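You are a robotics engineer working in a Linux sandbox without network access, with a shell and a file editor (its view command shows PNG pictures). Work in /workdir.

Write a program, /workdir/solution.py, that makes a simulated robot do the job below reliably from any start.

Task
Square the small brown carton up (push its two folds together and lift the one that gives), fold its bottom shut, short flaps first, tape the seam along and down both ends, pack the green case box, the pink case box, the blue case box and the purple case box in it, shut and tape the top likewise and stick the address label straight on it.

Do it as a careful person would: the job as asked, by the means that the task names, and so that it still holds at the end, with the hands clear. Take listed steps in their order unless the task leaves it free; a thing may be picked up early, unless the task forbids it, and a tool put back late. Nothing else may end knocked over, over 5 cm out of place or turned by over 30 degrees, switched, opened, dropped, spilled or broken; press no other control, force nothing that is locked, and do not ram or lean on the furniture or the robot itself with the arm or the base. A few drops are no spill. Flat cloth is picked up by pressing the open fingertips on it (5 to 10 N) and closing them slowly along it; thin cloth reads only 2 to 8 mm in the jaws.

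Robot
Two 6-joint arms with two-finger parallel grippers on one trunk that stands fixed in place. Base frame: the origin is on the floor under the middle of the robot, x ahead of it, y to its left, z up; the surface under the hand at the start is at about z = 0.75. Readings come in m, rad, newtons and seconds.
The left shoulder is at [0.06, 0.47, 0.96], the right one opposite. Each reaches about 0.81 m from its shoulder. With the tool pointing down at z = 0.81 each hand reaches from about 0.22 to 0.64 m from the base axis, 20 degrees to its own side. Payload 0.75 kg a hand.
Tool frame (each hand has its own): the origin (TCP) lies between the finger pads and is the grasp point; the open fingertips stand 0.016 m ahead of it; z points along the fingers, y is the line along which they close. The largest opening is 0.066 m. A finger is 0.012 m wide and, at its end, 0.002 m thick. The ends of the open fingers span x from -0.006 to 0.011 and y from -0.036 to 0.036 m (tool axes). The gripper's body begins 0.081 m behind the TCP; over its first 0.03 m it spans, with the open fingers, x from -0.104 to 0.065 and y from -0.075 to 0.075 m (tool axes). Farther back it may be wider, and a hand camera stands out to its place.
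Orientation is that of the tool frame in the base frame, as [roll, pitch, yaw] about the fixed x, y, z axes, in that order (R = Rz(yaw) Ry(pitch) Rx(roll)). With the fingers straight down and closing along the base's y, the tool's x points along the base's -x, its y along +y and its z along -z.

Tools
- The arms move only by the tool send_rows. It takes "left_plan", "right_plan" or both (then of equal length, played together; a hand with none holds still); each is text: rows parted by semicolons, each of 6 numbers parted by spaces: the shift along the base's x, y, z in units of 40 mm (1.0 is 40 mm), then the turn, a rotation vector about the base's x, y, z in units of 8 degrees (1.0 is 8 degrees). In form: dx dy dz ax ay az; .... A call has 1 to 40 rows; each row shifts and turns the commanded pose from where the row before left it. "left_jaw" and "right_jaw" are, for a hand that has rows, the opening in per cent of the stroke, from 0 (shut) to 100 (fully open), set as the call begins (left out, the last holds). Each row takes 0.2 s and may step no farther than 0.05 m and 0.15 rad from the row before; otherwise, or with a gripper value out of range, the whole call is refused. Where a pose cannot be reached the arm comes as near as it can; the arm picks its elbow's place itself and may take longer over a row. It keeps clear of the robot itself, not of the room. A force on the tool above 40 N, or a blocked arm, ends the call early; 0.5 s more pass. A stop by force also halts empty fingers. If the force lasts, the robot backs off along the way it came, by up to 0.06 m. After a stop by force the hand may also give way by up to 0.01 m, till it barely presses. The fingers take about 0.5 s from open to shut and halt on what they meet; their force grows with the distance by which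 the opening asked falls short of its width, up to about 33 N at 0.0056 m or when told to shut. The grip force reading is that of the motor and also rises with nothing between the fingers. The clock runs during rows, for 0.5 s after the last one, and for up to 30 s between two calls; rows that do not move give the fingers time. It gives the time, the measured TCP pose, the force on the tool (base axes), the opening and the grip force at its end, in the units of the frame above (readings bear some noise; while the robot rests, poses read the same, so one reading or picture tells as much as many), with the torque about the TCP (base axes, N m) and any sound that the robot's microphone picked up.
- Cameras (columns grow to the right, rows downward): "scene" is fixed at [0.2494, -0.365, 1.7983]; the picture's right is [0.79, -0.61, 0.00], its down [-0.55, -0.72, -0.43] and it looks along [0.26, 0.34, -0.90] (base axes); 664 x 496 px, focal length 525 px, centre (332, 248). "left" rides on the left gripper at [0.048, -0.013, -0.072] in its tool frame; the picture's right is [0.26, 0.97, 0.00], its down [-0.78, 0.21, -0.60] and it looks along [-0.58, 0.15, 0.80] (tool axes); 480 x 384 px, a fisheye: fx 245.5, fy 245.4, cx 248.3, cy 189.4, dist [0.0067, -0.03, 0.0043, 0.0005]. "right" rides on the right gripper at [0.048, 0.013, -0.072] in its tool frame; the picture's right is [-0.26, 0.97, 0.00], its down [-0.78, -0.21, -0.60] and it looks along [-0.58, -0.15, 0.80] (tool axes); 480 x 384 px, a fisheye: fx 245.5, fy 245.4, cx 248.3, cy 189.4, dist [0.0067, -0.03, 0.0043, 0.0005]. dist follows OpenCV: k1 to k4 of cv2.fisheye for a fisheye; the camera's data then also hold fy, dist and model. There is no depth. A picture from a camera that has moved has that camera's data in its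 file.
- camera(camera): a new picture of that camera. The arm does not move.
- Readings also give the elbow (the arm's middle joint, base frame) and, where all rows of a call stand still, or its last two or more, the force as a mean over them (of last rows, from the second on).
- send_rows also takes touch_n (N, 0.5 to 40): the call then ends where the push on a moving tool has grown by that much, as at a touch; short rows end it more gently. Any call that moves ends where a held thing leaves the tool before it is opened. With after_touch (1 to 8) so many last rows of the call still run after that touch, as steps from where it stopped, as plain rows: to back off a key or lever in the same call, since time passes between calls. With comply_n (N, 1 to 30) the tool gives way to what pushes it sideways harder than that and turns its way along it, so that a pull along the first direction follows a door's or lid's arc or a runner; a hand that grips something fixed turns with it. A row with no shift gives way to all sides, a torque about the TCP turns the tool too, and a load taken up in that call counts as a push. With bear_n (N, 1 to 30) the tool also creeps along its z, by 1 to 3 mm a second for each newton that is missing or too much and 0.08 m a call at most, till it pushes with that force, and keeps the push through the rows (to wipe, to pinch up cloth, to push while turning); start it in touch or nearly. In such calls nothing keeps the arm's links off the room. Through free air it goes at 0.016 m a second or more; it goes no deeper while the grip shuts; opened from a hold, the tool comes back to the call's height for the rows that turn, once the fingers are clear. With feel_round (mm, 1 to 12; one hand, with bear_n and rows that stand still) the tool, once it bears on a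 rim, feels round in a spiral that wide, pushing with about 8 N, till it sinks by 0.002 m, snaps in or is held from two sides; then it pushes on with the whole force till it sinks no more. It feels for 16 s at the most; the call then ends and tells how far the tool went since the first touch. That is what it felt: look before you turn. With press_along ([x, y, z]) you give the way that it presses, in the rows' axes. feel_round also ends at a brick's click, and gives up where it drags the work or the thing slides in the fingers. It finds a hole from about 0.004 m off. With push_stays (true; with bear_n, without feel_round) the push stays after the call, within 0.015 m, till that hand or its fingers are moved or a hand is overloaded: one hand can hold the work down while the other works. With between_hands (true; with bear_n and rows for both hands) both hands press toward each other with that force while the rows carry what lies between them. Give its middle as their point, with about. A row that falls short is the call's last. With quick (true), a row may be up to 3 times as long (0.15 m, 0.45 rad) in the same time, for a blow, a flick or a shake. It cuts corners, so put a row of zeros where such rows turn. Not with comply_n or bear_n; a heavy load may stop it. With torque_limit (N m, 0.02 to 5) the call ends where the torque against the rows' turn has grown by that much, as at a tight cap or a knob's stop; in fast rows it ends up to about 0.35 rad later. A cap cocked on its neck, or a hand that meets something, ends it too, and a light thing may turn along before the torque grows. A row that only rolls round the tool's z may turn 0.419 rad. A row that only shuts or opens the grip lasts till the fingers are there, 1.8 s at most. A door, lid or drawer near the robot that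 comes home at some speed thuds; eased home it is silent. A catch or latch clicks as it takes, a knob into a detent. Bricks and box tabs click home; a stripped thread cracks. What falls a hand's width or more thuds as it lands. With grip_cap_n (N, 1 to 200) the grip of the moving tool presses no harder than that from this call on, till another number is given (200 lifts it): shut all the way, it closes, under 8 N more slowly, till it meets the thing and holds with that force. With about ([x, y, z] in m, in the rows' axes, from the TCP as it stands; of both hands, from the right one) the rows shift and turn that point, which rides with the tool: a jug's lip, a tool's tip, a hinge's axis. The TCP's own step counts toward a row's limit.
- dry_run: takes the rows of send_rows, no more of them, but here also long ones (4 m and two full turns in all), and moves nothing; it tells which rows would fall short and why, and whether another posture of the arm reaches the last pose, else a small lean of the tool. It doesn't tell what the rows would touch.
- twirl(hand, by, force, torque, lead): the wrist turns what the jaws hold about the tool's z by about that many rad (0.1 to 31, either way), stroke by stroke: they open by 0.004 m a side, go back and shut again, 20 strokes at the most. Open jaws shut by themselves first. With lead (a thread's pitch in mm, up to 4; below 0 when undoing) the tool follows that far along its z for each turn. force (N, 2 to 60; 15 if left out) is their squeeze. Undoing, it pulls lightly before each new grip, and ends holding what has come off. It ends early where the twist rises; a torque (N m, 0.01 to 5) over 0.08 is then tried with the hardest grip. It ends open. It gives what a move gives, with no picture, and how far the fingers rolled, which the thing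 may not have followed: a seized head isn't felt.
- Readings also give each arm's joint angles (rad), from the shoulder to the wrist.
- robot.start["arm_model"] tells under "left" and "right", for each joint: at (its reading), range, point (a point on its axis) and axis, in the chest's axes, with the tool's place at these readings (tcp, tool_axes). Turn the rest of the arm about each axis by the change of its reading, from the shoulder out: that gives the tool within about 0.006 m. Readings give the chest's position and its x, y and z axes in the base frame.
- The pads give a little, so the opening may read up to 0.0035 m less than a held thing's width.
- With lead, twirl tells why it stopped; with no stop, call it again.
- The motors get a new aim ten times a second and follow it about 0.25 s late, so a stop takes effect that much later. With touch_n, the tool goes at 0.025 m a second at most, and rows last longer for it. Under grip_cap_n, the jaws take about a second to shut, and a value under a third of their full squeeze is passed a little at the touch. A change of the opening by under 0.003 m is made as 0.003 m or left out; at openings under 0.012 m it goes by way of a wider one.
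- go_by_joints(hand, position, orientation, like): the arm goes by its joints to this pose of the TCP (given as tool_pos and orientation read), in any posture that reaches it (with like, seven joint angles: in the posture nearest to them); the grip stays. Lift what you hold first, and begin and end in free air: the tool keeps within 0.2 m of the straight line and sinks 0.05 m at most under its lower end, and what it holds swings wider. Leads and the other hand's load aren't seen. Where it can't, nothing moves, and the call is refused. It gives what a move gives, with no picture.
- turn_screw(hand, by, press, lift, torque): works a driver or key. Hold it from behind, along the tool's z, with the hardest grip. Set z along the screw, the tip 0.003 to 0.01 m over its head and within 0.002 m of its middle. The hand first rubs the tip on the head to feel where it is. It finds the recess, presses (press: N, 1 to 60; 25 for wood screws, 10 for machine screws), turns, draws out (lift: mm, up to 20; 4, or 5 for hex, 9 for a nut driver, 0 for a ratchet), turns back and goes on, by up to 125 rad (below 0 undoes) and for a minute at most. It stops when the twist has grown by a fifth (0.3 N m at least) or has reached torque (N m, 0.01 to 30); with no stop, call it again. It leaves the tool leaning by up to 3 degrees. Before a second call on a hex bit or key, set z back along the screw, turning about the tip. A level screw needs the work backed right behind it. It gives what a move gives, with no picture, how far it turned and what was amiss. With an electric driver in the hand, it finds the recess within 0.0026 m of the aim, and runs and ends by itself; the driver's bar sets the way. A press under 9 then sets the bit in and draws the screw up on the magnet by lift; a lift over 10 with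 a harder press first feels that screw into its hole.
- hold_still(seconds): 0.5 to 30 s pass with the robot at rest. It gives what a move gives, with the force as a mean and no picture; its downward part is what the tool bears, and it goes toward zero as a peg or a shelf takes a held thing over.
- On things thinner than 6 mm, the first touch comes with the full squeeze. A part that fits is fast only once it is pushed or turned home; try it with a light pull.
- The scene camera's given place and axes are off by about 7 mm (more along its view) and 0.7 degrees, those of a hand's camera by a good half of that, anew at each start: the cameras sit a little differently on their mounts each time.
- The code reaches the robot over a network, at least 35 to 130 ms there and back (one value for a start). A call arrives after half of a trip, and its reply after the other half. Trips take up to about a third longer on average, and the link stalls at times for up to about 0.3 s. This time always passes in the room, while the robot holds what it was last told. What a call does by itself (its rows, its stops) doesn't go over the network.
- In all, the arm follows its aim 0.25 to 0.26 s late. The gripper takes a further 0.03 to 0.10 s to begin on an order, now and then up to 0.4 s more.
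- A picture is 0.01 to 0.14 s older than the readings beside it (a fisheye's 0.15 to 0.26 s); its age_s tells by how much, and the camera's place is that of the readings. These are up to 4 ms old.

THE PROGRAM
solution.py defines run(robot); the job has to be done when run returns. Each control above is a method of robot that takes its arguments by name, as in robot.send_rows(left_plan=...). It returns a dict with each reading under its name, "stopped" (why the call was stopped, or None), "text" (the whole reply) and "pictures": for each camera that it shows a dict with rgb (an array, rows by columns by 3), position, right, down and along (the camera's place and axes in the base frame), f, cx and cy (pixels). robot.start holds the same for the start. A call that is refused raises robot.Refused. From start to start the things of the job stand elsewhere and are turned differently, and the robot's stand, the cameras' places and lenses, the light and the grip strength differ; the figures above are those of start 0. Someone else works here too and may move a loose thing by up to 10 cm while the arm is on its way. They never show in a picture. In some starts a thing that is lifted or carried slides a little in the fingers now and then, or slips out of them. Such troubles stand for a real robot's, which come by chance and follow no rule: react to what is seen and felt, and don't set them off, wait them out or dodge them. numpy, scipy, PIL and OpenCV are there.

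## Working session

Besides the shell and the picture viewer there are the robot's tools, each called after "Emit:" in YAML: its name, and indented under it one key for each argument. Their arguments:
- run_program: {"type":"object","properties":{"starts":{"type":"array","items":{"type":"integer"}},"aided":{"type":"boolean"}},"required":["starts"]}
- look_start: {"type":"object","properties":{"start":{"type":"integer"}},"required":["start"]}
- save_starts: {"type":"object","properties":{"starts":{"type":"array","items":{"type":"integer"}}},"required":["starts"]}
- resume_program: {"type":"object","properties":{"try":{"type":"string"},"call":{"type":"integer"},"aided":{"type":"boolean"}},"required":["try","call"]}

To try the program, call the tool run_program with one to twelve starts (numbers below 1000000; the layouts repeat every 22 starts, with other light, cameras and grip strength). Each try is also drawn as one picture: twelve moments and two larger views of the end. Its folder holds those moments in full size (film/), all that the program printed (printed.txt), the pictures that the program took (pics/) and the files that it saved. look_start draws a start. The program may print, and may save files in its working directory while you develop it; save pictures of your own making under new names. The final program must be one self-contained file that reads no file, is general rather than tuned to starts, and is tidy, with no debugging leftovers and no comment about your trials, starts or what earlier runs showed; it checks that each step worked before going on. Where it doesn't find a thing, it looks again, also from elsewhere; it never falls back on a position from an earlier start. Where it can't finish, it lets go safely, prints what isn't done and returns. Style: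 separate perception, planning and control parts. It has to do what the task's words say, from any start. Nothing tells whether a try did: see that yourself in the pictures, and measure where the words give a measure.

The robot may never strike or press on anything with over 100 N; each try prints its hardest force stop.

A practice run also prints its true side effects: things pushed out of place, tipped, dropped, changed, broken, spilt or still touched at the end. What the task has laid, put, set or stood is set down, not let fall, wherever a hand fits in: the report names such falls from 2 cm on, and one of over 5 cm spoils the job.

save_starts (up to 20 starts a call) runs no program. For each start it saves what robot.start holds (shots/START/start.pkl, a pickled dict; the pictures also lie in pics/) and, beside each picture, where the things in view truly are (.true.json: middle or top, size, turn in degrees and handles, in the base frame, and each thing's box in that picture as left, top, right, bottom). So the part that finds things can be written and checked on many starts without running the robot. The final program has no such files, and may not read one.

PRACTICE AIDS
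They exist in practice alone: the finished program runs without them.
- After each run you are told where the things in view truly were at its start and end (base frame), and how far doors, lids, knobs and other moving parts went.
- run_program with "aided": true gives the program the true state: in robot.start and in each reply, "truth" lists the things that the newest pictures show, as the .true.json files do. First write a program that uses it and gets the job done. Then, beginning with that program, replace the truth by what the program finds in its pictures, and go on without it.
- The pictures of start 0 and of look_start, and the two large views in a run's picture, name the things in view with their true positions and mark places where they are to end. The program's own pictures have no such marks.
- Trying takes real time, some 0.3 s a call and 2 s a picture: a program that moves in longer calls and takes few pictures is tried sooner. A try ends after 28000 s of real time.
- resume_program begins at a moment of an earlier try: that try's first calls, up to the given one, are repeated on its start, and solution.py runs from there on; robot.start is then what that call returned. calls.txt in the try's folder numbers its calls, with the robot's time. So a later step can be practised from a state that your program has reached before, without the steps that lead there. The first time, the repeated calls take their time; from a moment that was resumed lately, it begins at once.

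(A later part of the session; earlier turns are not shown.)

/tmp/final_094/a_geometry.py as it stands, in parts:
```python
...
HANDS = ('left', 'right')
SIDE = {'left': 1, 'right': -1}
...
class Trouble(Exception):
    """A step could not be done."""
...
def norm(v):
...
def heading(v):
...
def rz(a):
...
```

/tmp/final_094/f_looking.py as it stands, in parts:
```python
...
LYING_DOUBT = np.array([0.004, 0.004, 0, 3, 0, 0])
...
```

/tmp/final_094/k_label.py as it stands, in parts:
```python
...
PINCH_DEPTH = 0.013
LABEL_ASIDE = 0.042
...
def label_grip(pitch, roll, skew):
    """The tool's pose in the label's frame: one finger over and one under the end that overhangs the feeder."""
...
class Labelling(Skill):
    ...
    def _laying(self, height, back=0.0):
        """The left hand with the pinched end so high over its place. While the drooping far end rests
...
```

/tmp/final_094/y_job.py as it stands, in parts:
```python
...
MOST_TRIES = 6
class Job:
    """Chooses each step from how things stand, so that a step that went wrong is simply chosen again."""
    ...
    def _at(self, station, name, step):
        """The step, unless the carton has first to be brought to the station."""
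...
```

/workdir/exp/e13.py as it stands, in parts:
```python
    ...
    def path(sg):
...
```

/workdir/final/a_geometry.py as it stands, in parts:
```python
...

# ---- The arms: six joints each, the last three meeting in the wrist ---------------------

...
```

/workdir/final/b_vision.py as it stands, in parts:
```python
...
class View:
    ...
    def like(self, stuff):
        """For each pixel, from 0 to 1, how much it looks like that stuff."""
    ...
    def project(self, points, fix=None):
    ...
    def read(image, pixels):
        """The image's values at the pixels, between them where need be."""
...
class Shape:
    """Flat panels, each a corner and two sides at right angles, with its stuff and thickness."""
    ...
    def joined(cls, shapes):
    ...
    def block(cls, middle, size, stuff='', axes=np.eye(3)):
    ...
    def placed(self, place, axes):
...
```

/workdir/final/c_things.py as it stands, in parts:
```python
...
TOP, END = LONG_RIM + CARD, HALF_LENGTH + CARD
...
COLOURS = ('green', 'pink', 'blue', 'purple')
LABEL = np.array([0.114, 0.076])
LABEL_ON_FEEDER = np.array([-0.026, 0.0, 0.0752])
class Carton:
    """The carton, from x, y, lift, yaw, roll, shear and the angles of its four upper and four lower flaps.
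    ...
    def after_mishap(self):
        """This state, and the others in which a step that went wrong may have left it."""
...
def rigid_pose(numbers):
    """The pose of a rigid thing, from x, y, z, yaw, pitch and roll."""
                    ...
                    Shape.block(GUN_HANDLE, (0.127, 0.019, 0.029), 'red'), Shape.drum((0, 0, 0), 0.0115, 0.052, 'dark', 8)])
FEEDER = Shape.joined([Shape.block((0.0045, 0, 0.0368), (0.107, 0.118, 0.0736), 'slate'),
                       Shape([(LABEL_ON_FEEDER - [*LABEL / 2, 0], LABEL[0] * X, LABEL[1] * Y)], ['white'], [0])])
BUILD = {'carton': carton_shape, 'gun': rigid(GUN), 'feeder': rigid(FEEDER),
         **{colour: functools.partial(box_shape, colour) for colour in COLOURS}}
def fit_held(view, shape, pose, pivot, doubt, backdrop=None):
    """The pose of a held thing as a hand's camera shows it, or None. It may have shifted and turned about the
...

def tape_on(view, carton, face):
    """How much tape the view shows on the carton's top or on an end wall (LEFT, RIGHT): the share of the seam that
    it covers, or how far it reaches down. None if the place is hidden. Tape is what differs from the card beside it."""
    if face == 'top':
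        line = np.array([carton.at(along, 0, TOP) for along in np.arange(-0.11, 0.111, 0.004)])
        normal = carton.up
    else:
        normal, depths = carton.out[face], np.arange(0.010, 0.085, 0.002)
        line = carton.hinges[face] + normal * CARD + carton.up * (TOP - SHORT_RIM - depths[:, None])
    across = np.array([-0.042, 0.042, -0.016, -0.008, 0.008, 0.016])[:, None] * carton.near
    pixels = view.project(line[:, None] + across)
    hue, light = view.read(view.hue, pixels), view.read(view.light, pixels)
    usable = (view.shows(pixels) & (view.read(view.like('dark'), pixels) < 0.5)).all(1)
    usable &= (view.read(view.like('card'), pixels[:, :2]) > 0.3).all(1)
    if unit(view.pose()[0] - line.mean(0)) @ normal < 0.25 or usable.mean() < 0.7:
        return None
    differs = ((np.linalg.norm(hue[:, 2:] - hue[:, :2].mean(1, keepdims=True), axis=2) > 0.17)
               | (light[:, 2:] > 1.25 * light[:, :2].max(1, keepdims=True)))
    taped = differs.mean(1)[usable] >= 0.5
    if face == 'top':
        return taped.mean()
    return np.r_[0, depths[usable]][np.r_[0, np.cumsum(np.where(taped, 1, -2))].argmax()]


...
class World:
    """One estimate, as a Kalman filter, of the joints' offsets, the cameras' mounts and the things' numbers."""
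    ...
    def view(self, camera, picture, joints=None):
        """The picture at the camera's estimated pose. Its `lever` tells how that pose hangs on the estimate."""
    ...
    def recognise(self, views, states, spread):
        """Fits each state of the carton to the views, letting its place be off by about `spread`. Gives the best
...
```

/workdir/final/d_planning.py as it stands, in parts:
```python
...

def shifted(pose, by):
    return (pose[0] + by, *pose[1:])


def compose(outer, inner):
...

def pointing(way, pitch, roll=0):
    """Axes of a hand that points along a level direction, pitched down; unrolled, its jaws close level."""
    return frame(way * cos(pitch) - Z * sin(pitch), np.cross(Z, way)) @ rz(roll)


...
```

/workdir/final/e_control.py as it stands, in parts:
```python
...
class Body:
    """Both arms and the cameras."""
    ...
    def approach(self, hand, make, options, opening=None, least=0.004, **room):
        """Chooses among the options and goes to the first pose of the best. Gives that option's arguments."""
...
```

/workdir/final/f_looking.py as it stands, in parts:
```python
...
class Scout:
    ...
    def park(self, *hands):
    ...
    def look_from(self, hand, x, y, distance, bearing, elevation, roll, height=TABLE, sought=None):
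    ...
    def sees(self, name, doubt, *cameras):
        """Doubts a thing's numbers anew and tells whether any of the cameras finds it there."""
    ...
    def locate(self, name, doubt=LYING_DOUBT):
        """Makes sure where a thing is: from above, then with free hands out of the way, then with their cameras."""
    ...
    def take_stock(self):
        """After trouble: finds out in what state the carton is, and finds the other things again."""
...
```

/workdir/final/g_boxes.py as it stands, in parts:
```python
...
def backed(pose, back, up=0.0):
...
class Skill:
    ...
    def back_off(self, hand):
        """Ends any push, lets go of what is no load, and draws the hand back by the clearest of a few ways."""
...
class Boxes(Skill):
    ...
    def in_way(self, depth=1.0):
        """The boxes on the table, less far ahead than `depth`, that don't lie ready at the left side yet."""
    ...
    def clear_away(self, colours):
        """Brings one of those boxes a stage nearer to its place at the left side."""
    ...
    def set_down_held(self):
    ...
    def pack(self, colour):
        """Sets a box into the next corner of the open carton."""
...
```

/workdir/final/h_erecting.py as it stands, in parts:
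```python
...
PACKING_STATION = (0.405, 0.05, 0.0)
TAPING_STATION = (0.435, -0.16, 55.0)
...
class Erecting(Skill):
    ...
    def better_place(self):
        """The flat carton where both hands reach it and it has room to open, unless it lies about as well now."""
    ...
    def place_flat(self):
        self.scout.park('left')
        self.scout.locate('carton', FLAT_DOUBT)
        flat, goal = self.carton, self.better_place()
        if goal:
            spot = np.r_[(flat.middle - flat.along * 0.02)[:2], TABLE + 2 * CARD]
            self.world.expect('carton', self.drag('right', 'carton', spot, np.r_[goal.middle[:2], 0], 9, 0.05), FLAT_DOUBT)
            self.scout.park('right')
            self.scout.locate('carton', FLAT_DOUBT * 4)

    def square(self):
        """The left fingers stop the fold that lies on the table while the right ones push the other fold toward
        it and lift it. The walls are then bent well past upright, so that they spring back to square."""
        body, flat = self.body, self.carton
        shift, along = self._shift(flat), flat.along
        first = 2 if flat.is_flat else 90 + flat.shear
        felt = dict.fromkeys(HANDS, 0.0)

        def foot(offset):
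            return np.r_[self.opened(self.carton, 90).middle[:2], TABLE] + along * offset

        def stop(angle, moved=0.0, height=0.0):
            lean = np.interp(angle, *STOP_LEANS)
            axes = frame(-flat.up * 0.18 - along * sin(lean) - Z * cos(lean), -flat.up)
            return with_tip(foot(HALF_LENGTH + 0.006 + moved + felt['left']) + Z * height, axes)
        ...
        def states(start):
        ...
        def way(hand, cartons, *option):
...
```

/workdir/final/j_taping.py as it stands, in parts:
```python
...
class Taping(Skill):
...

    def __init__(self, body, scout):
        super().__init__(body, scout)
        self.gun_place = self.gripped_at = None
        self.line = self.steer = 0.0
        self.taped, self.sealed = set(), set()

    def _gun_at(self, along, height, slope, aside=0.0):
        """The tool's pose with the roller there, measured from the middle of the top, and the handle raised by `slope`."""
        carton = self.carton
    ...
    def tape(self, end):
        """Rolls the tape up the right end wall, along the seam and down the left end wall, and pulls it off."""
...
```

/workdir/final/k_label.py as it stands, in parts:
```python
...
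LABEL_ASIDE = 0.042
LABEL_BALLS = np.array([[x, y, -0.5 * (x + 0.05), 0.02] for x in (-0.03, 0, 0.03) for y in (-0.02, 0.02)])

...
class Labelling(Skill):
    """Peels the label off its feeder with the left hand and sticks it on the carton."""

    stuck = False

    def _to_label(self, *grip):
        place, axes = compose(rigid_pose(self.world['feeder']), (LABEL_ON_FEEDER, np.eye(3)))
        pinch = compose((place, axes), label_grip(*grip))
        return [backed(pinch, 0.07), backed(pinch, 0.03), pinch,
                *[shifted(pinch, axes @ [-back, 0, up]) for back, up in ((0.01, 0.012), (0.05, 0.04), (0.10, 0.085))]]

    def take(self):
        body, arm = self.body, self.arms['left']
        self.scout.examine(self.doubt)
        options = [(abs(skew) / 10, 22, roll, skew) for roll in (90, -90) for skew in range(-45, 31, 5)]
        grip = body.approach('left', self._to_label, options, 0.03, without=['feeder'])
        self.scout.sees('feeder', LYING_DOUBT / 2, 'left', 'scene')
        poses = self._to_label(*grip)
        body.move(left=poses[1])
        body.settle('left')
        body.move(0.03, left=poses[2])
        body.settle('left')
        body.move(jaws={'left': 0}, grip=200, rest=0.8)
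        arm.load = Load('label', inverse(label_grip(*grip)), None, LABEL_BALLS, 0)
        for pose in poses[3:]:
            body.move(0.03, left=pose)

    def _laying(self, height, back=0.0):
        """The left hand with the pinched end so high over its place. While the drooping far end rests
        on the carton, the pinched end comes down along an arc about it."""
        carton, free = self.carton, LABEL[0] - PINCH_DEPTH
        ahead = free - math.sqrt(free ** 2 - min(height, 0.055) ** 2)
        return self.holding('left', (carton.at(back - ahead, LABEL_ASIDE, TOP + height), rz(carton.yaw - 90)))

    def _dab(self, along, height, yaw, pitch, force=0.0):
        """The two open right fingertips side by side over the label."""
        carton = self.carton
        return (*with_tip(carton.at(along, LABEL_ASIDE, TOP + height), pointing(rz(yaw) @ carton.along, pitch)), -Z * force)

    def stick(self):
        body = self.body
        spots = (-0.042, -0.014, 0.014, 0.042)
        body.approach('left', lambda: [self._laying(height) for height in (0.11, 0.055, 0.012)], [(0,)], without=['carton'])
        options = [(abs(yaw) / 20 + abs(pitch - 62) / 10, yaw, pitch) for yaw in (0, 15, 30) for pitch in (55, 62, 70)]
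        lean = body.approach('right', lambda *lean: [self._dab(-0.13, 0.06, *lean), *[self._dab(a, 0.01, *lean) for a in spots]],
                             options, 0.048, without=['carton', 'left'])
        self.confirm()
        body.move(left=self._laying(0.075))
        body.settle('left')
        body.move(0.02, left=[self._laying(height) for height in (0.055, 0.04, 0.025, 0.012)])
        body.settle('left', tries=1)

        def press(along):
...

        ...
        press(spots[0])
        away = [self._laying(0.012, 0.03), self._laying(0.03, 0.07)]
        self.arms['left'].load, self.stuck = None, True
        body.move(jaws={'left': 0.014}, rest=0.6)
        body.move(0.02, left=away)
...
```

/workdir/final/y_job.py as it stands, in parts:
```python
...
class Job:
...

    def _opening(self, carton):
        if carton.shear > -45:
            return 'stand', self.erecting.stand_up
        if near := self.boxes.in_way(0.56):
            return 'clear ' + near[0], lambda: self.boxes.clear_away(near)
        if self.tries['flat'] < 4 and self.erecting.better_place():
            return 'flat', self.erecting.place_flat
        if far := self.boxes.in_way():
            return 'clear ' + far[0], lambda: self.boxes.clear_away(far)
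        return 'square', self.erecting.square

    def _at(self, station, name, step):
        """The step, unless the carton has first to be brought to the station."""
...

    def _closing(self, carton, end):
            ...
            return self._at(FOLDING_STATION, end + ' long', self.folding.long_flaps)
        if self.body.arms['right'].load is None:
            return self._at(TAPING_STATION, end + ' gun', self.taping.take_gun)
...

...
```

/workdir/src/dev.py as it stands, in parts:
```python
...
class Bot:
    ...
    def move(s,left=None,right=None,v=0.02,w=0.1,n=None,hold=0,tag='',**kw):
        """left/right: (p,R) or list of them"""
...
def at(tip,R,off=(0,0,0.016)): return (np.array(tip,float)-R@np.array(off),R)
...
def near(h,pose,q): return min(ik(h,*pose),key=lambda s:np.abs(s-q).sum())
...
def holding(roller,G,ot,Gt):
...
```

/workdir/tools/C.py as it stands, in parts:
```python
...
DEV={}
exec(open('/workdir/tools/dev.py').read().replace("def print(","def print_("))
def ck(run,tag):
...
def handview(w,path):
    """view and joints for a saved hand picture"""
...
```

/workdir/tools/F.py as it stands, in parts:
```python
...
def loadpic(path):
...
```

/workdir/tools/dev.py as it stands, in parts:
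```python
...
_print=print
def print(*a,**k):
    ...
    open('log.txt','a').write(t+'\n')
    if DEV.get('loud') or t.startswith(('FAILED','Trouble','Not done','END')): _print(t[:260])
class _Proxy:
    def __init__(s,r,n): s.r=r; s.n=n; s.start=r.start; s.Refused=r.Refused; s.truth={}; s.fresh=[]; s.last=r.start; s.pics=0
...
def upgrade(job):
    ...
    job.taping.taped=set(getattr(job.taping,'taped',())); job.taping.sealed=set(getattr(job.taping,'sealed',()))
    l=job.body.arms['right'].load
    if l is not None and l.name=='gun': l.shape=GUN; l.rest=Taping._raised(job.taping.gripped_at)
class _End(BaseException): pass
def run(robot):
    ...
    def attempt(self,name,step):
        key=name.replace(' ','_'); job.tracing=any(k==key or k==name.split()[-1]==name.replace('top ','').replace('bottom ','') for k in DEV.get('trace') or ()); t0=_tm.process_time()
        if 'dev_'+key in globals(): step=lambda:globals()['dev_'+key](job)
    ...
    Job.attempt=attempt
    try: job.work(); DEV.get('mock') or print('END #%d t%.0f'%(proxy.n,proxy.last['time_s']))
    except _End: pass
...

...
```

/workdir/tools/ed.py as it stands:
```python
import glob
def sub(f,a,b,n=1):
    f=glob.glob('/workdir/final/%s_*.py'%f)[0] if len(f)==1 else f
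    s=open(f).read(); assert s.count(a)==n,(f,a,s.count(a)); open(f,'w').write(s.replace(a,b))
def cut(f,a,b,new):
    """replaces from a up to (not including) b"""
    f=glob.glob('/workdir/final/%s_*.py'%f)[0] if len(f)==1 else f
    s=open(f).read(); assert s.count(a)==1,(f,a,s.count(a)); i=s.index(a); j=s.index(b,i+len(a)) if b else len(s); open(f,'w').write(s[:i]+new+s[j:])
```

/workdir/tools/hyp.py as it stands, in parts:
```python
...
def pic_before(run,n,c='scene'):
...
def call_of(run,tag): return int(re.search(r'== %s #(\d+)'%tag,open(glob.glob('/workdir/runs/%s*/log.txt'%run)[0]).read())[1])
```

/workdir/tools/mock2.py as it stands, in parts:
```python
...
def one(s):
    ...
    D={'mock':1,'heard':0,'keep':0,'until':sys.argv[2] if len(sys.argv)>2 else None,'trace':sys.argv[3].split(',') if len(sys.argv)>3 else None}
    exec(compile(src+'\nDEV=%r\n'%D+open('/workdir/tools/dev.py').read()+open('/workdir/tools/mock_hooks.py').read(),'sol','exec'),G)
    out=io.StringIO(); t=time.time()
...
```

```bash
cd /workdir && cat > /tmp/e2.py <<'E'
import sys; sys.path.insert(0,'tools')
from ed import *
sub('c','''FEEDER = Shape.joined([Shape.block((0.0045, 0, 0.0368), (0.107, 0.118, 0.0736), 'slate'),
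                       Shape([(LABEL_ON_FEEDER - [*LABEL / 2, 0], LABEL[0] * X, LABEL[1] * Y)], ['white'], [0])])
''','''LABEL_SHAPE = Shape([([*-LABEL / 2, 0], LABEL[0] * X, LABEL[1] * Y)], ['white'], [0])
FEEDER = Shape.joined([Shape.block((0.0045, 0, 0.0368), (0.107, 0.118, 0.0736), 'slate'),
                       LABEL_SHAPE.placed(LABEL_ON_FEEDER, np.eye(3))])
''')
sub('c','''def tape_on(view, carton, face):''','''def label_pose(feeder):
    return compose(rigid_pose(feeder), (LABEL_ON_FEEDER, np.eye(3)))


def label_on_feeder(view, feeder):
    """Tells whether the view shows the label on the feeder's dark top."""
    place, axes = label_pose(feeder)
    spots = [(x, y, 0) for x in np.linspace(0, 0.045, 10) for y in np.linspace(-0.03, 0.03, 13)]
    return view.read(view.like('white'), view.project(place + np.array(spots) @ axes.T)).mean() > 0.3


def tape_on(view, carton, face):''')
# compose and friends belong to the geometry
s=open('final/d_planning.py').read(); i=s.index('def shifted('); j=s.index('def pointing(')
blk=s[i:j]; open('final/d_planning.py','w').write(s[:i]+s[j:])
sub('a','# ---- The arms: six joints each',blk+'# ---- The arms: six joints each')
cut('k','    stuck = False\n','        return [backed(pinch, 0.07)','''    def __init__(self, body, scout):
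        super().__init__(body, scout)
        self.laid, self.skew = False, None

    def _to_label(self, *grip):
        place, axes = label_pose(self.world['feeder'])
        pinch = compose((place, axes), label_grip(*grip))
''')
sub('k','''        self.scout.sees('feeder', LYING_DOUBT / 2, 'left', 'scene')
''','''        before = self.world['feeder']
        if not self.scout.sees('feeder', LYING_DOUBT / 2, 'left', 'scene') or norm((self.world['feeder'] - before)[:2]) > 0.015:
            return self.scout.locate('feeder')
''')
sub('k','''            body.move(0.03, left=pose)

''','''            body.move(0.03, left=pose)
        self._hover()
        if label_on_feeder(body.view('scene'), self.world['feeder']):
            arm.load = None
            raise Trouble('the label was not peeled off')

    def put_back(self):
        """Lets go of the label over its feeder."""
        poses = [self.holding('left', shifted(label_pose(self.world['feeder']), Z * height)) for height in (0.09, 0.02)]
        self.body.approach('left', lambda: poses, [(0,)], without=['feeder'])
        self.body.move(0.03, left=poses[1])
        self.arms['left'].load = None
        self.body.move(jaws={'left': 0.014}, left=backed(poses[1], 0.05))

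''')
sub('k','''    def _dab(self, along''','''    def _hover(self):
        self.body.approach('left', lambda: [self._laying(height) for height in (0.11, 0.055, 0.012)], [(0,)], without=['carton'])

    def _dab(self, along''')
sub('k','''        body.approach('left', lambda: [self._laying(height) for height in (0.11, 0.055, 0.012)], [(0,)], without=['carton'])
        options''','''        self._hover()
        options''')
sub('k',"        self.arms['left'].load, self.stuck = None, True\n","        self.arms['left'].load, self.laid = None, True\n")
sub('k','''        self.scout.park('right')

''','''        self.scout.park('right')

    def inspect(self):
        """Finds the label on the carton, from above or else with a hand's camera, and measures how straight it lies."""
        self.scout.locate('carton', self.doubt)
        place, axes = self.carton.at(PINCH_DEPTH - LABEL[0] / 2, LABEL_ASIDE, TOP), rz(self.carton.yaw - 90)
        place = self.carton.at(0, LABEL_ASIDE, TOP)
        for hand in (None, *HANDS):
            if hand is None or self.scout.look_from(hand, *place[:2], 0.28, 150 * SIDE[hand], 70, 0, place[2]):
                pose = fit_held(self.scout.view, LABEL_SHAPE, (place, axes), np.zeros(3), STUCK_DOUBT, self.carton.shape)
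                if pose is not None:
                    self.skew = heading(axes.T @ pose[1][:, 0])
                    return
        self.laid = not label_on_feeder(self.body.view('scene'), self.world['feeder'])
        raise Trouble('the label is not on the carton')

''')
sub('k',"        place, axes = self.carton.at(PINCH_DEPTH - LABEL[0] / 2, LABEL_ASIDE, TOP), rz(self.carton.yaw - 90)\n        place = self.carton.at(0, LABEL_ASIDE, TOP)\n",
"        place, axes = self.carton.at(0, LABEL_ASIDE, TOP), rz(self.carton.yaw - 90)\n")
sub('k','LABEL_BALLS =','MOST_SKEW = 8\nSTUCK_DOUBT = (0.008, 0.006, 0.0005, 0.3, 0.3, 5)\nLABEL_BALLS =')
cut('y','    def _opening(self, carton):','    def _at(self','''    def _opening(self, carton):
        if carton.shear > -9:
            return 'stand', self.erecting.stand_up
        if near := self.boxes.in_way(0.56):
            return 'clear ' + near[0], lambda: self.boxes.clear_away(near)
        if carton.is_flat and self.tries['flat'] < 4 and self.erecting.better_place():
            return 'flat', self.erecting.place_flat
        if far := self.boxes.in_way():
            return 'clear ' + far[0], lambda: self.boxes.clear_away(far)
        return 'square', self.erecting.square

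''')
cut('y',"        if self.body.arms['right'].load is None:",None,'''        return self._at(TAPING_STATION, end + ' tape', lambda: self.taping.tape(end))

    def _on_carton(self):
        """The next step for the carton, or None."""
        carton, sealed = Carton(self.world['carton']), self.taping.sealed
        if carton.roll:
            return ('flip', self.erecting.turn_over) if sealed else self._opening(carton)
        end = 'top' if carton.lower.min() > 45 else 'bottom'
        if astray := self.boxes.in_way():
            return 'clear ' + astray[0], lambda: self.boxes.clear_away(astray)
        for colour in COLOURS:
            if end == 'top' and colour not in self.boxes.packed:
                return self._at(PACKING_STATION, colour, lambda: self.boxes.pack(colour))
        if end not in self.taping.taped:
            return self._closing(carton, end)
        if end not in sealed:
            return end + ' inspect', lambda: self.taping.inspect(end)
        if end == 'bottom':
            return self._at(PACKING_STATION, 'flip', self.erecting.turn_over)
        if self.body.arms['left'].load is not None:
            return 'label', self.labelling.stick
        if not self.labelling.laid:
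            return self._at(TAPING_STATION, 'peel', self.labelling.take)
        return ('label inspect', self.labelling.inspect) if self.labelling.skew is None else None

    def next_step(self):
        """The name and the action of what is to be done now, or None when nothing is left."""
        if self.upset:
            return 'recover', self.recover
        if not self.scout.surveyed:
            return 'survey', self.scout.survey
        step = self._on_carton()
        needs_gun = step is not None and step[0].endswith('tape')
        if self.body.arms['right'].load is not None:
            return step if needs_gun else ('gun back', self.taping.put_gun)
        return ('gun', self.taping.take_gun) if needs_gun or 'gun' in self.world.fallen else step

    def _hands_off(self):
        for hand in HANDS:
            self.boxes.back_off(hand)

    def recover(self):
        """Takes the hands off what they touch, and finds out how things stand."""
        self._hands_off()
        self.boxes.set_down_held()
        self.scout.take_stock()
        self.upset = False

    def attempt(self, name, step):
        self.tries[name] += 1
        try:
            step()
        except (Trouble, self.body.robot.Refused, ArithmeticError, LookupError, ValueError) as trouble:
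            print(f'Trouble at "{name}": {trouble}')
            self.upset = True

    def undone(self):
        done = {'squaring the carton': 'carton' in self.world and Carton(self.world['carton']).shear > -9,
                **{f'shutting and taping the {end}': end in self.taping.sealed for end in ('bottom', 'top')},
                **{f'packing the {colour} box': colour in self.boxes.packed for colour in COLOURS},
                'putting the tape gun back': 'gun' in self.scout.lying - self.world.fallen,
                'sticking the label on straight': self.labelling.skew is not None and abs(self.labelling.skew) < MOST_SKEW}
        return [what for what, is_done in done.items() if not is_done]

    def leave(self):
        """Puts down whatever is still held, and takes the hands out of the way."""
        if self.upset:
            self.attempt('hands off', self._hands_off)
        self.attempt('box down', self.boxes.set_down_held)
        for arm in self.body.arms.values():
            if arm.load is not None and arm.load.name not in COLOURS:
                self.attempt('put back', self.taping.put_gun if arm.load.name == 'gun' else self.labelling.put_back)
            self.attempt('park', functools.partial(self.scout.park, arm.hand))

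    def work(self):
        while (step := self.next_step()) and self.tries[step[0]] < MOST_TRIES * (3 if step[0] == 'recover' else 1):
            self.attempt(*step)
        self.leave()
        print('Not done: ' + ', '.join(self.undone()) if self.undone() else 'The job is done.')


def run(robot):
    Job(robot).work()
''')
sub('tools/dev.py',"    l=job.body.arms['right'].load\n","    job.labelling.__dict__.setdefault('laid',getattr(job.labelling,'stuck',False))\n    l=job.body.arms['right'].load\n")
sub('tools/dev.py',"        key=name.replace(' ','_');","        if name in ('box down','park'): return plain(self,name,step)\n        key=name.replace(' ','_');")
sub('tools/dev.py',"t.startswith(('FAILED','Trouble','Not done','END'))","t.startswith(('FAILED','Trouble','Not done','END'))")
sub('tools/dev.py',"print('END #%d t%.0f'%(proxy.n,proxy.last['time_s']))","print('END #%d t%.0f skew %s'%(proxy.n,proxy.last['time_s'],job.labelling.skew and round(job.labelling.skew,1)))")
open('tools/mock_hooks.py','a').write('''    globals()['print']=lambda *a:a[0].startswith('The job') or _print(*a)
    World.recognise=lambda s,v,states,sp:(0,states[0]); Body.view=lambda s,c:None
    globals()['label_on_feeder']=lambda *a:False; globals()['fit_held']=lambda v,s,pose,*a:pose
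''')
E
python3 /tmp/e2.py; cat tools/ends.py; cat > /tmp/t_rec.py <<'E'
exec(open('/workdir/tools/hyp.py').read())
from multiprocessing import Pool
import time
def one(a):
    run,tag=a; j=ck(run,tag); w=j.world; n=call_of(run,tag)
    sc=pic_before(run,n-1,'scene'); V=[w.view('scene',loadpic(sc))]+[handview(w,pic_before(run,n,h))[0] for h in HANDS]
    S=Carton(w['carton']).after_mishap(); t=time.time(); k,c=w.recognise(V,S,0.01)
    return '%s %s %d'%(run[-1],tag,k)+('' if not k else ' %s vs %s'%(np.round(c.upper),np.round(S[0].upper))) if k else ''
with Pool(os.cpu_count()) as P: print([r for r in P.map(one,[('094_start%d'%s,e+'_'+t) for s in (4,7,8,9) for e in ('bottom','top') for t in ('short','fork','long')]) if r])
for s in (4,7,8,9):
    run='094_start%d'%s; w=ck(run,'label').world; c=Carton(w['carton']); v=w.view('scene',loadpic(pic_before(run,9999)))
    place,axes=c.at(0,LABEL_ASIDE,TOP),rz(c.yaw-90); p=fit_held(v,LABEL_SHAPE,(place,axes),np.zeros(3),STUCK_DOUBT,c.shape)
    v0=w.view('scene',loadpic(pic_before(run,call_of(run,'top_inspect'))))
    print(s,p and (np.round(axes.T@(p[0]-place)*1e3),round(heading(axes.T@p[1][:,0]),1)),label_on_feeder(v,w['feeder']),label_on_feeder(v0,w['feeder']),fit_held(v0,LABEL_SHAPE,(place,axes),np.zeros(3),STUCK_DOUBT,c.shape) is None)
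E
nproc; time python3 /tmp/t_rec.py
```

```text
"""ends.py RUN [starts]: per start: wall B/A after bottom, wall B/A after top, packed carton, final scene"""
import sys,glob,re,cv2,numpy as np,pickle
exec(open('/workdir/tools/F.py').read())
rows=[]
for d in sorted(glob.glob('/workdir/runs/%s_start*'%sys.argv[1]),key=lambda d:int(d.split('start')[-1])):
    if len(sys.argv)>2 and d.split('start')[-1] not in sys.argv[2:]: continue
    cam=[int(l.split()[0]) for l in open(d+'/calls.txt') if l.split()[0].isdigit() and 'camera' in l]
    pics=sorted(glob.glob(d+'/pics/*.png'),key=lambda f:int(os.path.basename(f).split('_')[0]))
    log=open(d+'/log.txt').read(); ims=[]
    def num(tag):
        m=re.findall(r'== %s\d* #(\d+)'%tag,log); return int(m[-1]) if m else None
    num_of=lambda f:int(os.path.basename(f).split('_')[0])
    off=num_of(pics[-1])-cam[-1]
    for tag in ('bottom_inspect','top_inspect'):
        n=num(tag)
        for c in ('left','right'):
            f=[f for f in pics if c in os.path.basename(f) and n and num_of(f)<=n+off]
            ims.append(cv2.rotate(cv2.imread(f[-1]),cv2.ROTATE_180)[144:384,60:420] if f else np.zeros((240,360,3),np.uint8))
    for tag in ('slide_to_top_short','label'):
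        n=num(tag); f=[f for f in pics if 'scene' in f and n and num_of(f)<=n+off]
        if not f: ims.append(np.zeros((240,240,3),np.uint8)); continue
        p=loadpic(f[-1]); P=(np.array([.43,-.1 if tag!='label' else -.16,.83])-p['position'])@np.column_stack([p['right'],p['down'],p['along']]); c=P[:2]/P[2]*p['f']+[p['cx'],p['cy']]; s=int(.36*p['f']/P[2])
        ims.append(cv2.resize(cv2.getRectSubPix(cv2.imread(f[-1]),(s,s),tuple(c)),(240,240),interpolation=cv2.INTER_CUBIC))
    r=cv2.resize(np.hstack(ims),None,fx=.75,fy=.75,interpolation=cv2.INTER_AREA); cv2.putText(r,d.split('start')[-1],(4,16),0,.6,(0,0,255),2); rows.append(r)
cv2.imwrite('/workdir/view/a.png',np.vstack(rows))
2
[]Traceback (most recent call last):
  File "/tmp/e2.py", line 63, in <module>
    sub('k','''        self.scout.park('right')
    ~~~^^^^^^^^^^^^^^^^^^^^^^^^^^^^^^^^^^^^^^^^
    
    
    ...<15 lines>...
    
    
    ''')
    ^^^^
  File "/workdir/tools/ed.py", line 4, in sub
    s=open(f).read(); assert s.count(a)==n,(f,a,s.count(a)); open(f,'w').write(s.replace(a,b))
                             ^^^^^^^^^^^^^
AssertionError: ('/workdir/final/k_label.py', "        self.scout.park('right')\n\n", 0)
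Traceback (most recent call last):
  File "/tmp/t_rec.py", line 12, in <module>
    place,axes=c.at(0,LABEL_ASIDE,TOP),rz(c.yaw-90); p=fit_held(v,LABEL_SHAPE,(place,axes),np.zeros(3),STUCK_DOUBT,c.shape)
                                                                                                       ^^^^^^^^^^^
NameError: name 'STUCK_DOUBT' is not defined. Did you mean: 'TUBE_DOUBT'?

real	0m17.373s
user	0m32.686s
sys	0m0.316s
```

```bash
cd /workdir && tail -c 60 final/k_label.py | od -c | tail -3; echo >> final/k_label.py; python3 - <<'E'
s=open('/tmp/e2.py').read(); i=s.index("sub('k','''        self.scout.park('right')\n\n'''")
open('/tmp/e2b.py','w').write("import sys; sys.path.insert(0,'tools')\nfrom ed import *\n"+s[i:])
E
python3 /tmp/e2b.py; sed -i 's/^with Pool.*//' /tmp/t_rec.py; python3 /tmp/t_rec.py; time python3 tools/mock2.py 0-5
```

```text
0000040               s   e   l   f   .   s   c   o   u   t   .   p   a
0000060   r   k   (   '   r   i   g   h   t   '   )  \n
0000074
4 (array([-3.,  1.,  0.]), -1.1) False True True
7 (array([-1., -3.,  0.]), -0.7) False True True
8 (array([-2.,  0.,  0.]), 0.6) False True True
9 (array([-4., -1.,  0.]), -0.1) False True True
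 0 (22s) FAILED slide to top tape #392 NoRoom('the right hand ') choose:1057 < approach:1352 < _carry:2002 < _slide:2051 long_flaps:2179 r reach -2.4; long_flaps:2181 r reach 2.6
 1 (21s) FAILED slide to top tape #398 NoRoom('the right hand ') choose:1057 < approach:1352 < _carry:2002 < _slide:2051 pack:1799 l reach 14.1
 2 (20s) FAILED slide to top tape #392 NoRoom('the right hand ') choose:1057 < approach:1352 < _carry:2002 < _slide:2051 
 3 (21s) FAILED slide to top tape #399 NoRoom('the right hand ') choose:1057 < approach:1352 < _carry:2002 < _slide:2051 
 4 (22s) FAILED slide to top tape #390 NoRoom('the right hand ') choose:1057 < approach:1352 < _carry:2002 < _slide:2051 
 5 (22s) FAILED slide to top tape #378 NoRoom('the right hand ') choose:1057 < approach:1352 < _carry:2002 < _slide:2051 put:1687 l green -1.3120 84 126 121 120 181 
real	1m6.088s
user	2m9.018s
sys	0m0.131s
```

```bash
cd /workdir && diff <(cat /tmp/final_094/h_erecting.py) final/h_erecting.py | grep -v "^[<>] *\(def\|return\|go\|lean\|fold\|axes\|left\|over\|back\|body\|felt\|if\|raise\|both\)" | head -70; python3 tools/mock2.py 1 label x | tail -5 | cut -c1-600
```

```text
8a9,12
> # While the carton is squared up: angles of its end walls, and how far each hand leans at them.
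> STOP_LEANS = ((45, 55, 65, 74, 80), (24, 30, 36, 44, 50))
> LIFTER_LEANS = ((38, 45, 55, 65, 74, 80, 88), (5, 0, -8, -18, -25, -30, -32))
> FINGER_FLANK = np.array([-0.00916, 0, 0.005])
44c48
---
52c56
<             self.world.expect('carton', self.drag('right', 'carton', spot, np.r_[goal.middle[:2], 0], 9), FLAT_DOUBT)
---
>             self.world.expect('carton', self.drag('right', 'carton', spot, np.r_[goal.middle[:2], 0], 9, 0.05), FLAT_DOUBT)
60a65,66
>         first = 2 if flat.is_flat else 90 + flat.shear
65c71,72
---
69,70c76,78
---
72c80
---
74,76c82,86
---
>             """At that angle of the end walls: the squeeze, how hard each hand presses down, the share of the shift."""
>             angle = max(angle, first)
82c92
---
84d93
91,99c100,111
<         away = stop(50, shift + 0.03, 0.015)
---
>         else:
>         away = stop(90, shift + 0.03, 0.015)
101c113
---
103,104c115,116
---
183c195
---
230,234c242,247
<         rolls = np.arange(0, 181, 15)
<         high = math.hypot(LONG_RIM + FLAP, HALF_WIDTH + CARD) + 0.015
<         lifts = [high + TABLE - self.carton.but(roll=roll).middle[2] for roll in rolls]
<         stages = [(0, 0, 0.02, 0), (0, 0, 0, 9), *[(roll / 180, lift, 0, 9) for roll, lift in zip(rolls, lifts)],
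---
>         now = self.carton
>         shares = np.linspace(0, 1, 13)
>         high = TABLE + math.hypot(LONG_RIM + FLAP, HALF_WIDTH + CARD) + 0.015
>         lifts = [high - now.but(roll=now.roll + share * (goal.roll - now.roll)).middle[2] for share in shares]
>         stages = [(0, 0, 0.02, 0), (0, 0, 0, 9), *[(share, lift, 0, 9) for share, lift in zip(shares, lifts)],
 1 (21s) FAILED slide to top tape #398 NoRoom('the right hand ') choose:1057 < approach:1352 < _carry:2002 < _slide:2051 long_flaps:2179 r reach -2.4; long_flaps:2181 r reach 2.6; pack:1799 l reach 14.1120 
```

```bash
cd /workdir && python3 - <<'E'
import sys; sys.path.insert(0,'tools')
from ed import *
sub('y',"step[0].endswith('tape')","step[0] in ('bottom tape', 'top tape')")
E
python3 tools/mock2.py 0-3 2>&1; ./build.py troubles=10
```

```text
121 84 120 120  0 (19s)  long_flaps:2179 r reach -2.4; long_flaps:2181 r reach 2.6; take:2456 l feeder -1.8; take:2459 l feeder -20.0
 1 (22s)  pack:1799 l reach 14.1
```

Emit:
run_program:
  starts: [5,6,0,3]
  aided: true

```text
start 5: the program ran to its end; ended at 1506 s after 792 calls; force stops 0; side effects: none; picture: runs/096_start5/film.png
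truly, at the start (base frame, m): small brown carton middle [0.417, -0.056, 0.752], turned -91.0 degrees; green case box middle [0.323, 0.17, 0.769], turned -17.0 degrees; small brown carton inside top [0.372, -0.055, 0.838], turned -91.0 degrees; pink case box middle [0.305, 0.282, 0.769], turned -92.0 degrees; blue case box middle [0.47, 0.2, 0.769], turned -138.0 degrees; purple case box middle [0.638, 0.11, 0.769], turned 177.0 degrees; address label middle [0.623, 0.223, 0.825], turned -84.0 degrees; small brown carton left bottom flap middle [0.328, -0.019, 0.759], turned to 0.0 degrees (shut 90.0, open 0.0); small brown carton front bottom flap middle [0.323, -0.054, 0.752], turned to 0.0 degrees (shut 90.0, open 0.0); small brown carton left wall middle [0.417, -0.021, 0.759], turned to 2.0 degrees (shut 90.0, open 0.0); small brown carton left top flap middle [0.507, -0.022, 0.759], turned to 0.0 degrees (shut 90.0, open 0.0); small brown carton front top flap middle [0.511, -0.057, 0.752], turned to 0.0 degrees (shut 90.0, open 0.0); small brown carton back bottom flap middle [0.321, -0.224, 0.762], turned to 0.0 degrees (shut 90.0, open 0.0); small brown carton back wall middle [0.414, -0.226, 0.762], turned to 178.0 degrees (shut 90.0, open 0.0); small brown carton back top flap middle [0.508, -0.227, 0.762], turned to 0.0 degrees (shut 90.0, open 0.0); label feeder middle [0.649, 0.225, 0.787], turned -84.0 degrees
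truly, at the end (base frame, m): small brown carton middle [0.484, -0.087, 0.802], turned -36.0 degrees; address label middle [0.411, -0.194, 0.855], turned -126.0 degrees; red tape gun middle [0.444, -0.444, 0.779], turned 7.0 degrees
truly, parts that move: small brown carton left bottom flap turns from 90 (shut) to 0 (open) degrees: 0 at the start, 0 to 137 on the way, 89.7 at the end; small brown carton front bottom flap turns from 90 (shut) to 0 (open) degrees: 0 at the start, 0 to 90.3 on the way, 90 at the end; small brown carton left wall turns from 90 (shut) to 0 (open) degrees: 2 at the start, 2 to 135 on the way, 87.8 at the end; small brown carton left top flap turns from 90 (shut) to 0 (open) degrees: 0 at the start, 0 to 125.9 on the way, 90 at the end; small brown carton front top flap turns from 90 (shut) to 0 (open) degrees: 0 at the start, -0.7 to 90.3 on the way, 90.2 at the end; small brown carton back bottom flap turns from 90 (shut) to 0 (open) degrees: 0 at the start, -3.2 to 90.3 on the way, 90 at the end; small brown carton back wall turns from 90 (shut) to 0 (open) degrees: 178 at the start, 45 to 178 on the way, 92.2 at the end; small brown carton back top flap turns from 90 (shut) to 0 (open) degrees: 0 at the start, -0.2 to 90.3 on the way, 90.3 at the end
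Trouble at "clear green": stopped in row 5 (left hand): the held thing left the tool; the commanded pose is now the measured one
END #792 t1505 skew -0.1

start 6: the program ran to its end; ended at 1694 s after 898 calls; force stops 0; side effects: none; picture: runs/096_start6/film.png
truly, at the start (base frame, m): green case box middle [0.347, 0.157, 0.769], turned 0.0 degrees; small brown carton inside top [0.435, -0.035, 0.838], turned -90.0 degrees; pink case box middle [0.393, 0.293, 0.769], turned 163.0 degrees; blue case box middle [0.502, 0.21, 0.769], turned -87.0 degrees; purple case box middle [0.699, -0.167, 0.769], turned 71.0 degrees; address label middle [0.625, 0.21, 0.825], turned -90.0 degrees; small brown carton left bottom flap middle [0.39, 0.0, 0.759], turned to 0.0 degrees (shut 90.0, open 0.0); small brown carton front bottom flap middle [0.386, -0.035, 0.752], turned to 0.0 degrees (shut 90.0, open 0.0); small brown carton left wall middle [0.48, 0.0, 0.759], turned to 2.0 degrees (shut 90.0, open 0.0); small brown carton back bottom flap middle [0.386, -0.205, 0.762], turned to 0.0 degrees (shut 90.0, open 0.0); small brown carton back wall middle [0.48, -0.205, 0.762], turned to 178.0 degrees (shut 90.0, open 0.0); small brown carton left top flap middle [0.57, 0.0, 0.759], turned to 0.0 degrees (shut 90.0, open 0.0); small brown carton front top flap middle [0.574, -0.035, 0.752], turned to 0.0 degrees (shut 90.0, open 0.0); small brown carton back top flap middle [0.574, -0.205, 0.762], turned to 0.0 degrees (shut 90.0, open 0.0); label feeder middle [0.651, 0.21, 0.787], turned -90.0 degrees
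truly, at the end (base frame, m): small brown carton middle [0.48, -0.087, 0.802], turned -37.0 degrees; address label middle [0.405, -0.192, 0.855], turned -126.0 degrees
truly, parts that move: small brown carton left bottom flap turns from 90 (shut) to 0 (open) degrees: 0 at the start, 0 to 135.9 on the way, 89.7 at the end; small brown carton front bottom flap turns from 90 (shut) to 0 (open) degrees: 0 at the start, 0 to 90.3 on the way, 90 at the end; small brown carton left wall turns from 90 (shut) to 0 (open) degrees: 2 at the start, 2 to 135 on the way, 87.9 at the end; small brown carton back bottom flap turns from 90 (shut) to 0 (open) degrees: 0 at the start, -2.3 to 90.3 on the way, 90 at the end; small brown carton back wall turns from 90 (shut) to 0 (open) degrees: 178 at the start, 45 to 178 on the way, 92.1 at the end; small brown carton left top flap turns from 90 (shut) to 0 (open) degrees: 0 at the start, 0 to 124.1 on the way, 90 at the end; small brown carton front top flap turns from 90 (shut) to 0 (open) degrees: 0 at the start, -0.3 to 90.3 on the way, 90.2 at the end; small brown carton back top flap turns from 90 (shut) to 0 (open) degrees: 0 at the start, 0 to 90.3 on the way, 90.3 at the end
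END #898 t1693 skew 0.3

start 0: the program ran to its end; ended at 2033 s after 1138 calls; force stops 0; side effects: none; picture: runs/096_start0/film.png
truly, at the start (base frame, m): small brown carton middle [0.498, -0.056, 0.752], turned -92.0 degrees; green case box middle [0.535, 0.256, 0.769], turned -120.0 degrees; small brown carton inside top [0.453, -0.054, 0.838], turned -92.0 degrees; pink case box middle [0.374, 0.186, 0.769], turned 5.0 degrees; blue case box middle [0.501, 0.141, 0.769], turned 14.0 degrees; purple case box middle [0.69, -0.155, 0.769], turned 26.0 degrees; address label middle [0.655, 0.1, 0.825], turned -76.0 degrees; small brown carton back bottom flap middle [0.397, -0.222, 0.762], turned to 0.0 degrees (shut 90.0, open 0.0); small brown carton front bottom flap middle [0.404, -0.052, 0.752], turned to 0.0 degrees (shut 90.0, open 0.0); small brown carton left bottom flap middle [0.41, -0.017, 0.759], turned to 0.0 degrees (shut 90.0, open 0.0); small brown carton back wall middle [0.491, -0.225, 0.762], turned to 178.0 degrees (shut 90.0, open 0.0); small brown carton left wall middle [0.5, -0.021, 0.759], turned to 2.0 degrees (shut 90.0, open 0.0); small brown carton back top flap middle [0.585, -0.229, 0.762], turned to 0.0 degrees (shut 90.0, open 0.0); label feeder middle [0.68, 0.106, 0.787], turned -76.0 degrees; small brown carton left top flap middle [0.589, -0.024, 0.759], turned to 0.0 degrees (shut 90.0, open 0.0); small brown carton front top flap middle [0.592, -0.06, 0.752], turned to 0.0 degrees (shut 90.0, open 0.0)
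truly, at the end (base frame, m): small brown carton middle [0.483, -0.081, 0.802], turned -35.0 degrees; address label middle [0.407, -0.191, 0.855], turned -127.0 degrees
truly, parts that move: small brown carton back bottom flap turns from 90 (shut) to 0 (open) degrees: 0 at the start, -5.1 to 90.3 on the way, 90 at the end; small brown carton front bottom flap turns from 90 (shut) to 0 (open) degrees: 0 at the start, 0 to 90.3 on the way, 90 at the end; small brown carton left bottom flap turns from 90 (shut) to 0 (open) degrees: 0 at the start, 0 to 135.9 on the way, 89.7 at the end; small brown carton back wall turns from 90 (shut) to 0 (open) degrees: 178 at the start, 45 to 178 on the way, 92.2 at the end; small brown carton left wall turns from 90 (shut) to 0 (open) degrees: 2 at the start, 2 to 135 on the way, 87.8 at the end; small brown carton back top flap turns from 90 (shut) to 0 (open) degrees: 0 at the start, -1.6 to 90.3 on the way, 90.3 at the end; small brown carton left top flap turns from 90 (shut) to 0 (open) degrees: 0 at the start, 0 to 126.2 on the way, 90 at the end; small brown carton front top flap turns from 90 (shut) to 0 (open) degrees: 0 at the start, -3.4 to 90.3 on the way, 90.2 at the end
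Trouble at "clear blue": stopped in row 5 (left hand): the held thing left the tool; the commanded pose is now the measured one
Trouble at "clear purple": stopped in row 8 (left hand): the held thing left the tool; the commanded pose is now the measured one
Trouble at "clear purple": stopped in row 5 (left hand): the held thing left the tool; the commanded pose is now the measured one
Trouble at "gun back": stopped in row 8 (right hand): the held thing left the tool; the commanded pose is now the measured one
END #1138 t2033 skew -2.0

start 3: the program ran to its end; ended at 1728 s after 1038 calls; force stops 0; side effects: none; picture: runs/096_start3/film.png
truly, at the start (base frame, m): small brown carton middle [0.437, -0.069, 0.752], turned -93.0 degrees; green case box middle [0.385, 0.203, 0.769], turned 4.0 degrees; small brown carton inside top [0.392, -0.067, 0.838], turned -93.0 degrees; pink case box middle [0.504, 0.169, 0.769], turned -90.0 degrees; blue case box middle [0.62, 0.096, 0.769], turned 49.0 degrees; purple case box middle [0.657, -0.251, 0.769], turned 134.0 degrees; address label middle [0.652, 0.243, 0.825], turned -73.0 degrees; small brown carton back bottom flap middle [0.334, -0.234, 0.762], turned to 0.0 degrees (shut 90.0, open 0.0); small brown carton front bottom flap middle [0.343, -0.064, 0.752], turned to 0.0 degrees (shut 90.0, open 0.0); small brown carton left bottom flap middle [0.349, -0.029, 0.759], turned to 0.0 degrees (shut 90.0, open 0.0); small brown carton back wall middle [0.428, -0.239, 0.762], turned to 178.0 degrees (shut 90.0, open 0.0); small brown carton left wall middle [0.439, -0.034, 0.759], turned to 2.0 degrees (shut 90.0, open 0.0); small brown carton back top flap middle [0.522, -0.244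, 0.762], turned to 0.0 degrees (shut 90.0, open 0.0); small brown carton front top flap middle [0.531, -0.074, 0.752], turned to 0.0 degrees (shut 90.0, open 0.0); small brown carton left top flap middle [0.529, -0.039, 0.759], turned to 0.0 degrees (shut 90.0, open 0.0)
truly, at the end (base frame, m): small brown carton middle [0.481, 0.052, 0.802], turned -91.0 degrees; green case box middle [0.427, -0.008, 0.776], turned 89.0 degrees; small brown carton inside top [0.395, 0.053, 0.758], turned -91.0 degrees; pink case box middle [0.513, 0.264, 0.769], turned -92.0 degrees; blue case box middle [0.333, 0.44, 0.769], turned -7.0 degrees; purple case box middle [0.544, 0.561, 0.769], turned -169.0 degrees; address label middle [0.652, 0.243, 0.825], turned -73.0 degrees; small brown carton left top flap middle [0.396, 0.171, 0.892], turned to 1.4 degrees (shut 90.0, open 0.0)
truly, parts that move: small brown carton back bottom flap turns from 90 (shut) to 0 (open) degrees: 0 at the start, -0.3 to 90.3 on the way, 90.2 at the end; small brown carton front bottom flap turns from 90 (shut) to 0 (open) degrees: 0 at the start, 0 to 90.3 on the way, 90.2 at the end; small brown carton left bottom flap turns from 90 (shut) to 0 (open) degrees: 0 at the start, 0 to 135.9 on the way, 89.9 at the end; small brown carton back wall turns from 90 (shut) to 0 (open) degrees: 178 at the start, 45 to 178 on the way, 92.3 at the end; small brown carton left wall turns from 90 (shut) to 0 (open) degrees: 2 at the start, 2 to 135 on the way, 87.7 at the end; small brown carton back top flap turns from 90 (shut) to 0 (open) degrees: 0 at the start, 0 to 1.6 on the way, 1.2 at the end; small brown carton front top flap turns from 90 (shut) to 0 (open) degrees: 0 at the start, -0.7 to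 1.5 on the way, -0.7 at the end; small brown carton left top flap turns from 90 (shut) to 0 (open) degrees: 0 at the start, 0 to 1.4 on the way, 1.4 at the end
Trouble at "gun back": stopped in row 5 (right hand): the held thing left the tool; the commanded pose is now the measured one
Trouble at "pink": the pink is not to be seen
Trouble at "pink": the pink is not to be seen
Trouble at "pink": the pink is not to be seen
Trouble at "pink": the pink is not to be seen
Trouble at "pink": the pink is not to be seen
Trouble at "pink": the pink is not to be seen
Trouble at "pink": the pink is not to be seen
Trouble at "pink": the pink is not to be seen
Trouble at "pink": the pink is not to be seen
FAILED pink #1038 Trouble('the pink is not to be seen')
```

```bash
cd /workdir; grep -v "heard rip\|^    est\|^    tru" runs/096_start3/log.txt | cut -c1-170 | head -120
```

```text
== survey #39 t54
== clear_green #57 t79
   #59 look left gun! pin! blu!
   #63 look scene pin!
== clear_pink #69 t96
== flat #78 t112
== clear_pink2 #97 t141
== clear_purple #116 t175
== clear_pink3 #127 t196
== clear_pink4 #143 t225
== clear_blue #153 t248
== clear_blue2 #168 t273
== square #191 t331
== stand #204 t364
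== bottom_short #230 t424
== bottom_fork #257 t481
== bottom_long #277 t536
== slide_to_bottom_tape #311 t591
   #313 look right gun!
== gun #322 t614
  #380 heard snap
== bottom_tape #385 t706
  #390 STOP stopped in row 5 (right hand): the held thing left the tool; the commanded pose is now the
  #390 heard thud
   at #390 _send:1254 < move:1281 < put_gun:2381
   #390  |R tip 504 -472 873 e(0 0 0) F(0 1 1) g0.0
Trouble at "gun back": stopped in row 5 (right hand): the held thing left the tool; the commanded pose is now the measured one
== gun_back #391 t721
== recover #409 t759
   #411 look right gun!
== gun2 #420 t781
== gun_back2 #432 t805
   tape scene top 1.0
   tape left 0 0.062
   tape left top 1.0
   tape right 2 0.062
   tape right top None
== bottom_inspect #442 t823
== slide_to_flip #470 t880
== flip #493 t940
== green #516 t982
   #519 look left pin!
   #526 look left gun! pin!
   at #555 search:1457 < locate:1448 < pick:1652 < pack:1792
   #555 
Trouble at "pink": the pink is not to be seen
== pink #556 t1036
== recover2 #570 t1062
   #573 look left pin!
   #580 look left pin!
   at #609 search:1457 < locate:1448 < pick:1652 < pack:1792
   #609 
Trouble at "pink": the pink is not to be seen
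== pink2 #610 t1114
== recover3 #624 t1139
   #627 look left pin!
   #634 look left pin!
   at #663 search:1457 < locate:1448 < pick:1652 < pack:1792
   #663 
Trouble at "pink": the pink is not to be seen
== pink3 #664 t1192
== recover4 #678 t1216
   #681 look left pin!
   #688 look left pin!
   at #717 search:1457 < locate:1448 < pick:1652 < pack:1792
   #717 
Trouble at "pink": the pink is not to be seen
== pink4 #718 t1269
== recover5 #732 t1293
   #735 look left pin!
   #742 look left pin!
   at #771 search:1457 < locate:1448 < pick:1652 < pack:1792
   #771 
Trouble at "pink": the pink is not to be seen
== pink5 #772 t1346
== recover6 #786 t1370
   #789 look left pin!
   #796 look left pin!
   at #825 search:1457 < locate:1448 < pick:1652 < pack:1792
   #825 
Trouble at "pink": the pink is not to be seen
== pink6 #826 t1422
== recover7 #840 t1446
   #842 look left pin!
   #849 look left pin!
   at #878 search:1457 < locate:1448 < pick:1652 < pack:1792
   #878 
Trouble at "pink": the pink is not to be seen
== pink7 #879 t1498
== recover8 #893 t1521
   #895 look left pin!
   #902 look left pin!
   at #931 search:1457 < locate:1448 < pick:1652 < pack:1792
   #931 
Trouble at "pink": the pink is not to be seen
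== pink8 #932 t1573
== recover9 #946 t1598
   #948 look left pin!
   #955 look left pin!
   at #984 search:1457 < locate:1448 < pick:1652 < pack:1792
   #984 
Trouble at "pink": the pink is not to be seen
== pink9 #985 t1650
== recover10 #999 t1675
   #1001 look left pin!
   #1008 look left pin!
   at #1037 search:1457 < locate:1448 < pick:1652 < pack:1792
   #1037 
FAILED pink #1038 Trouble('the pink is not to be seen')
```

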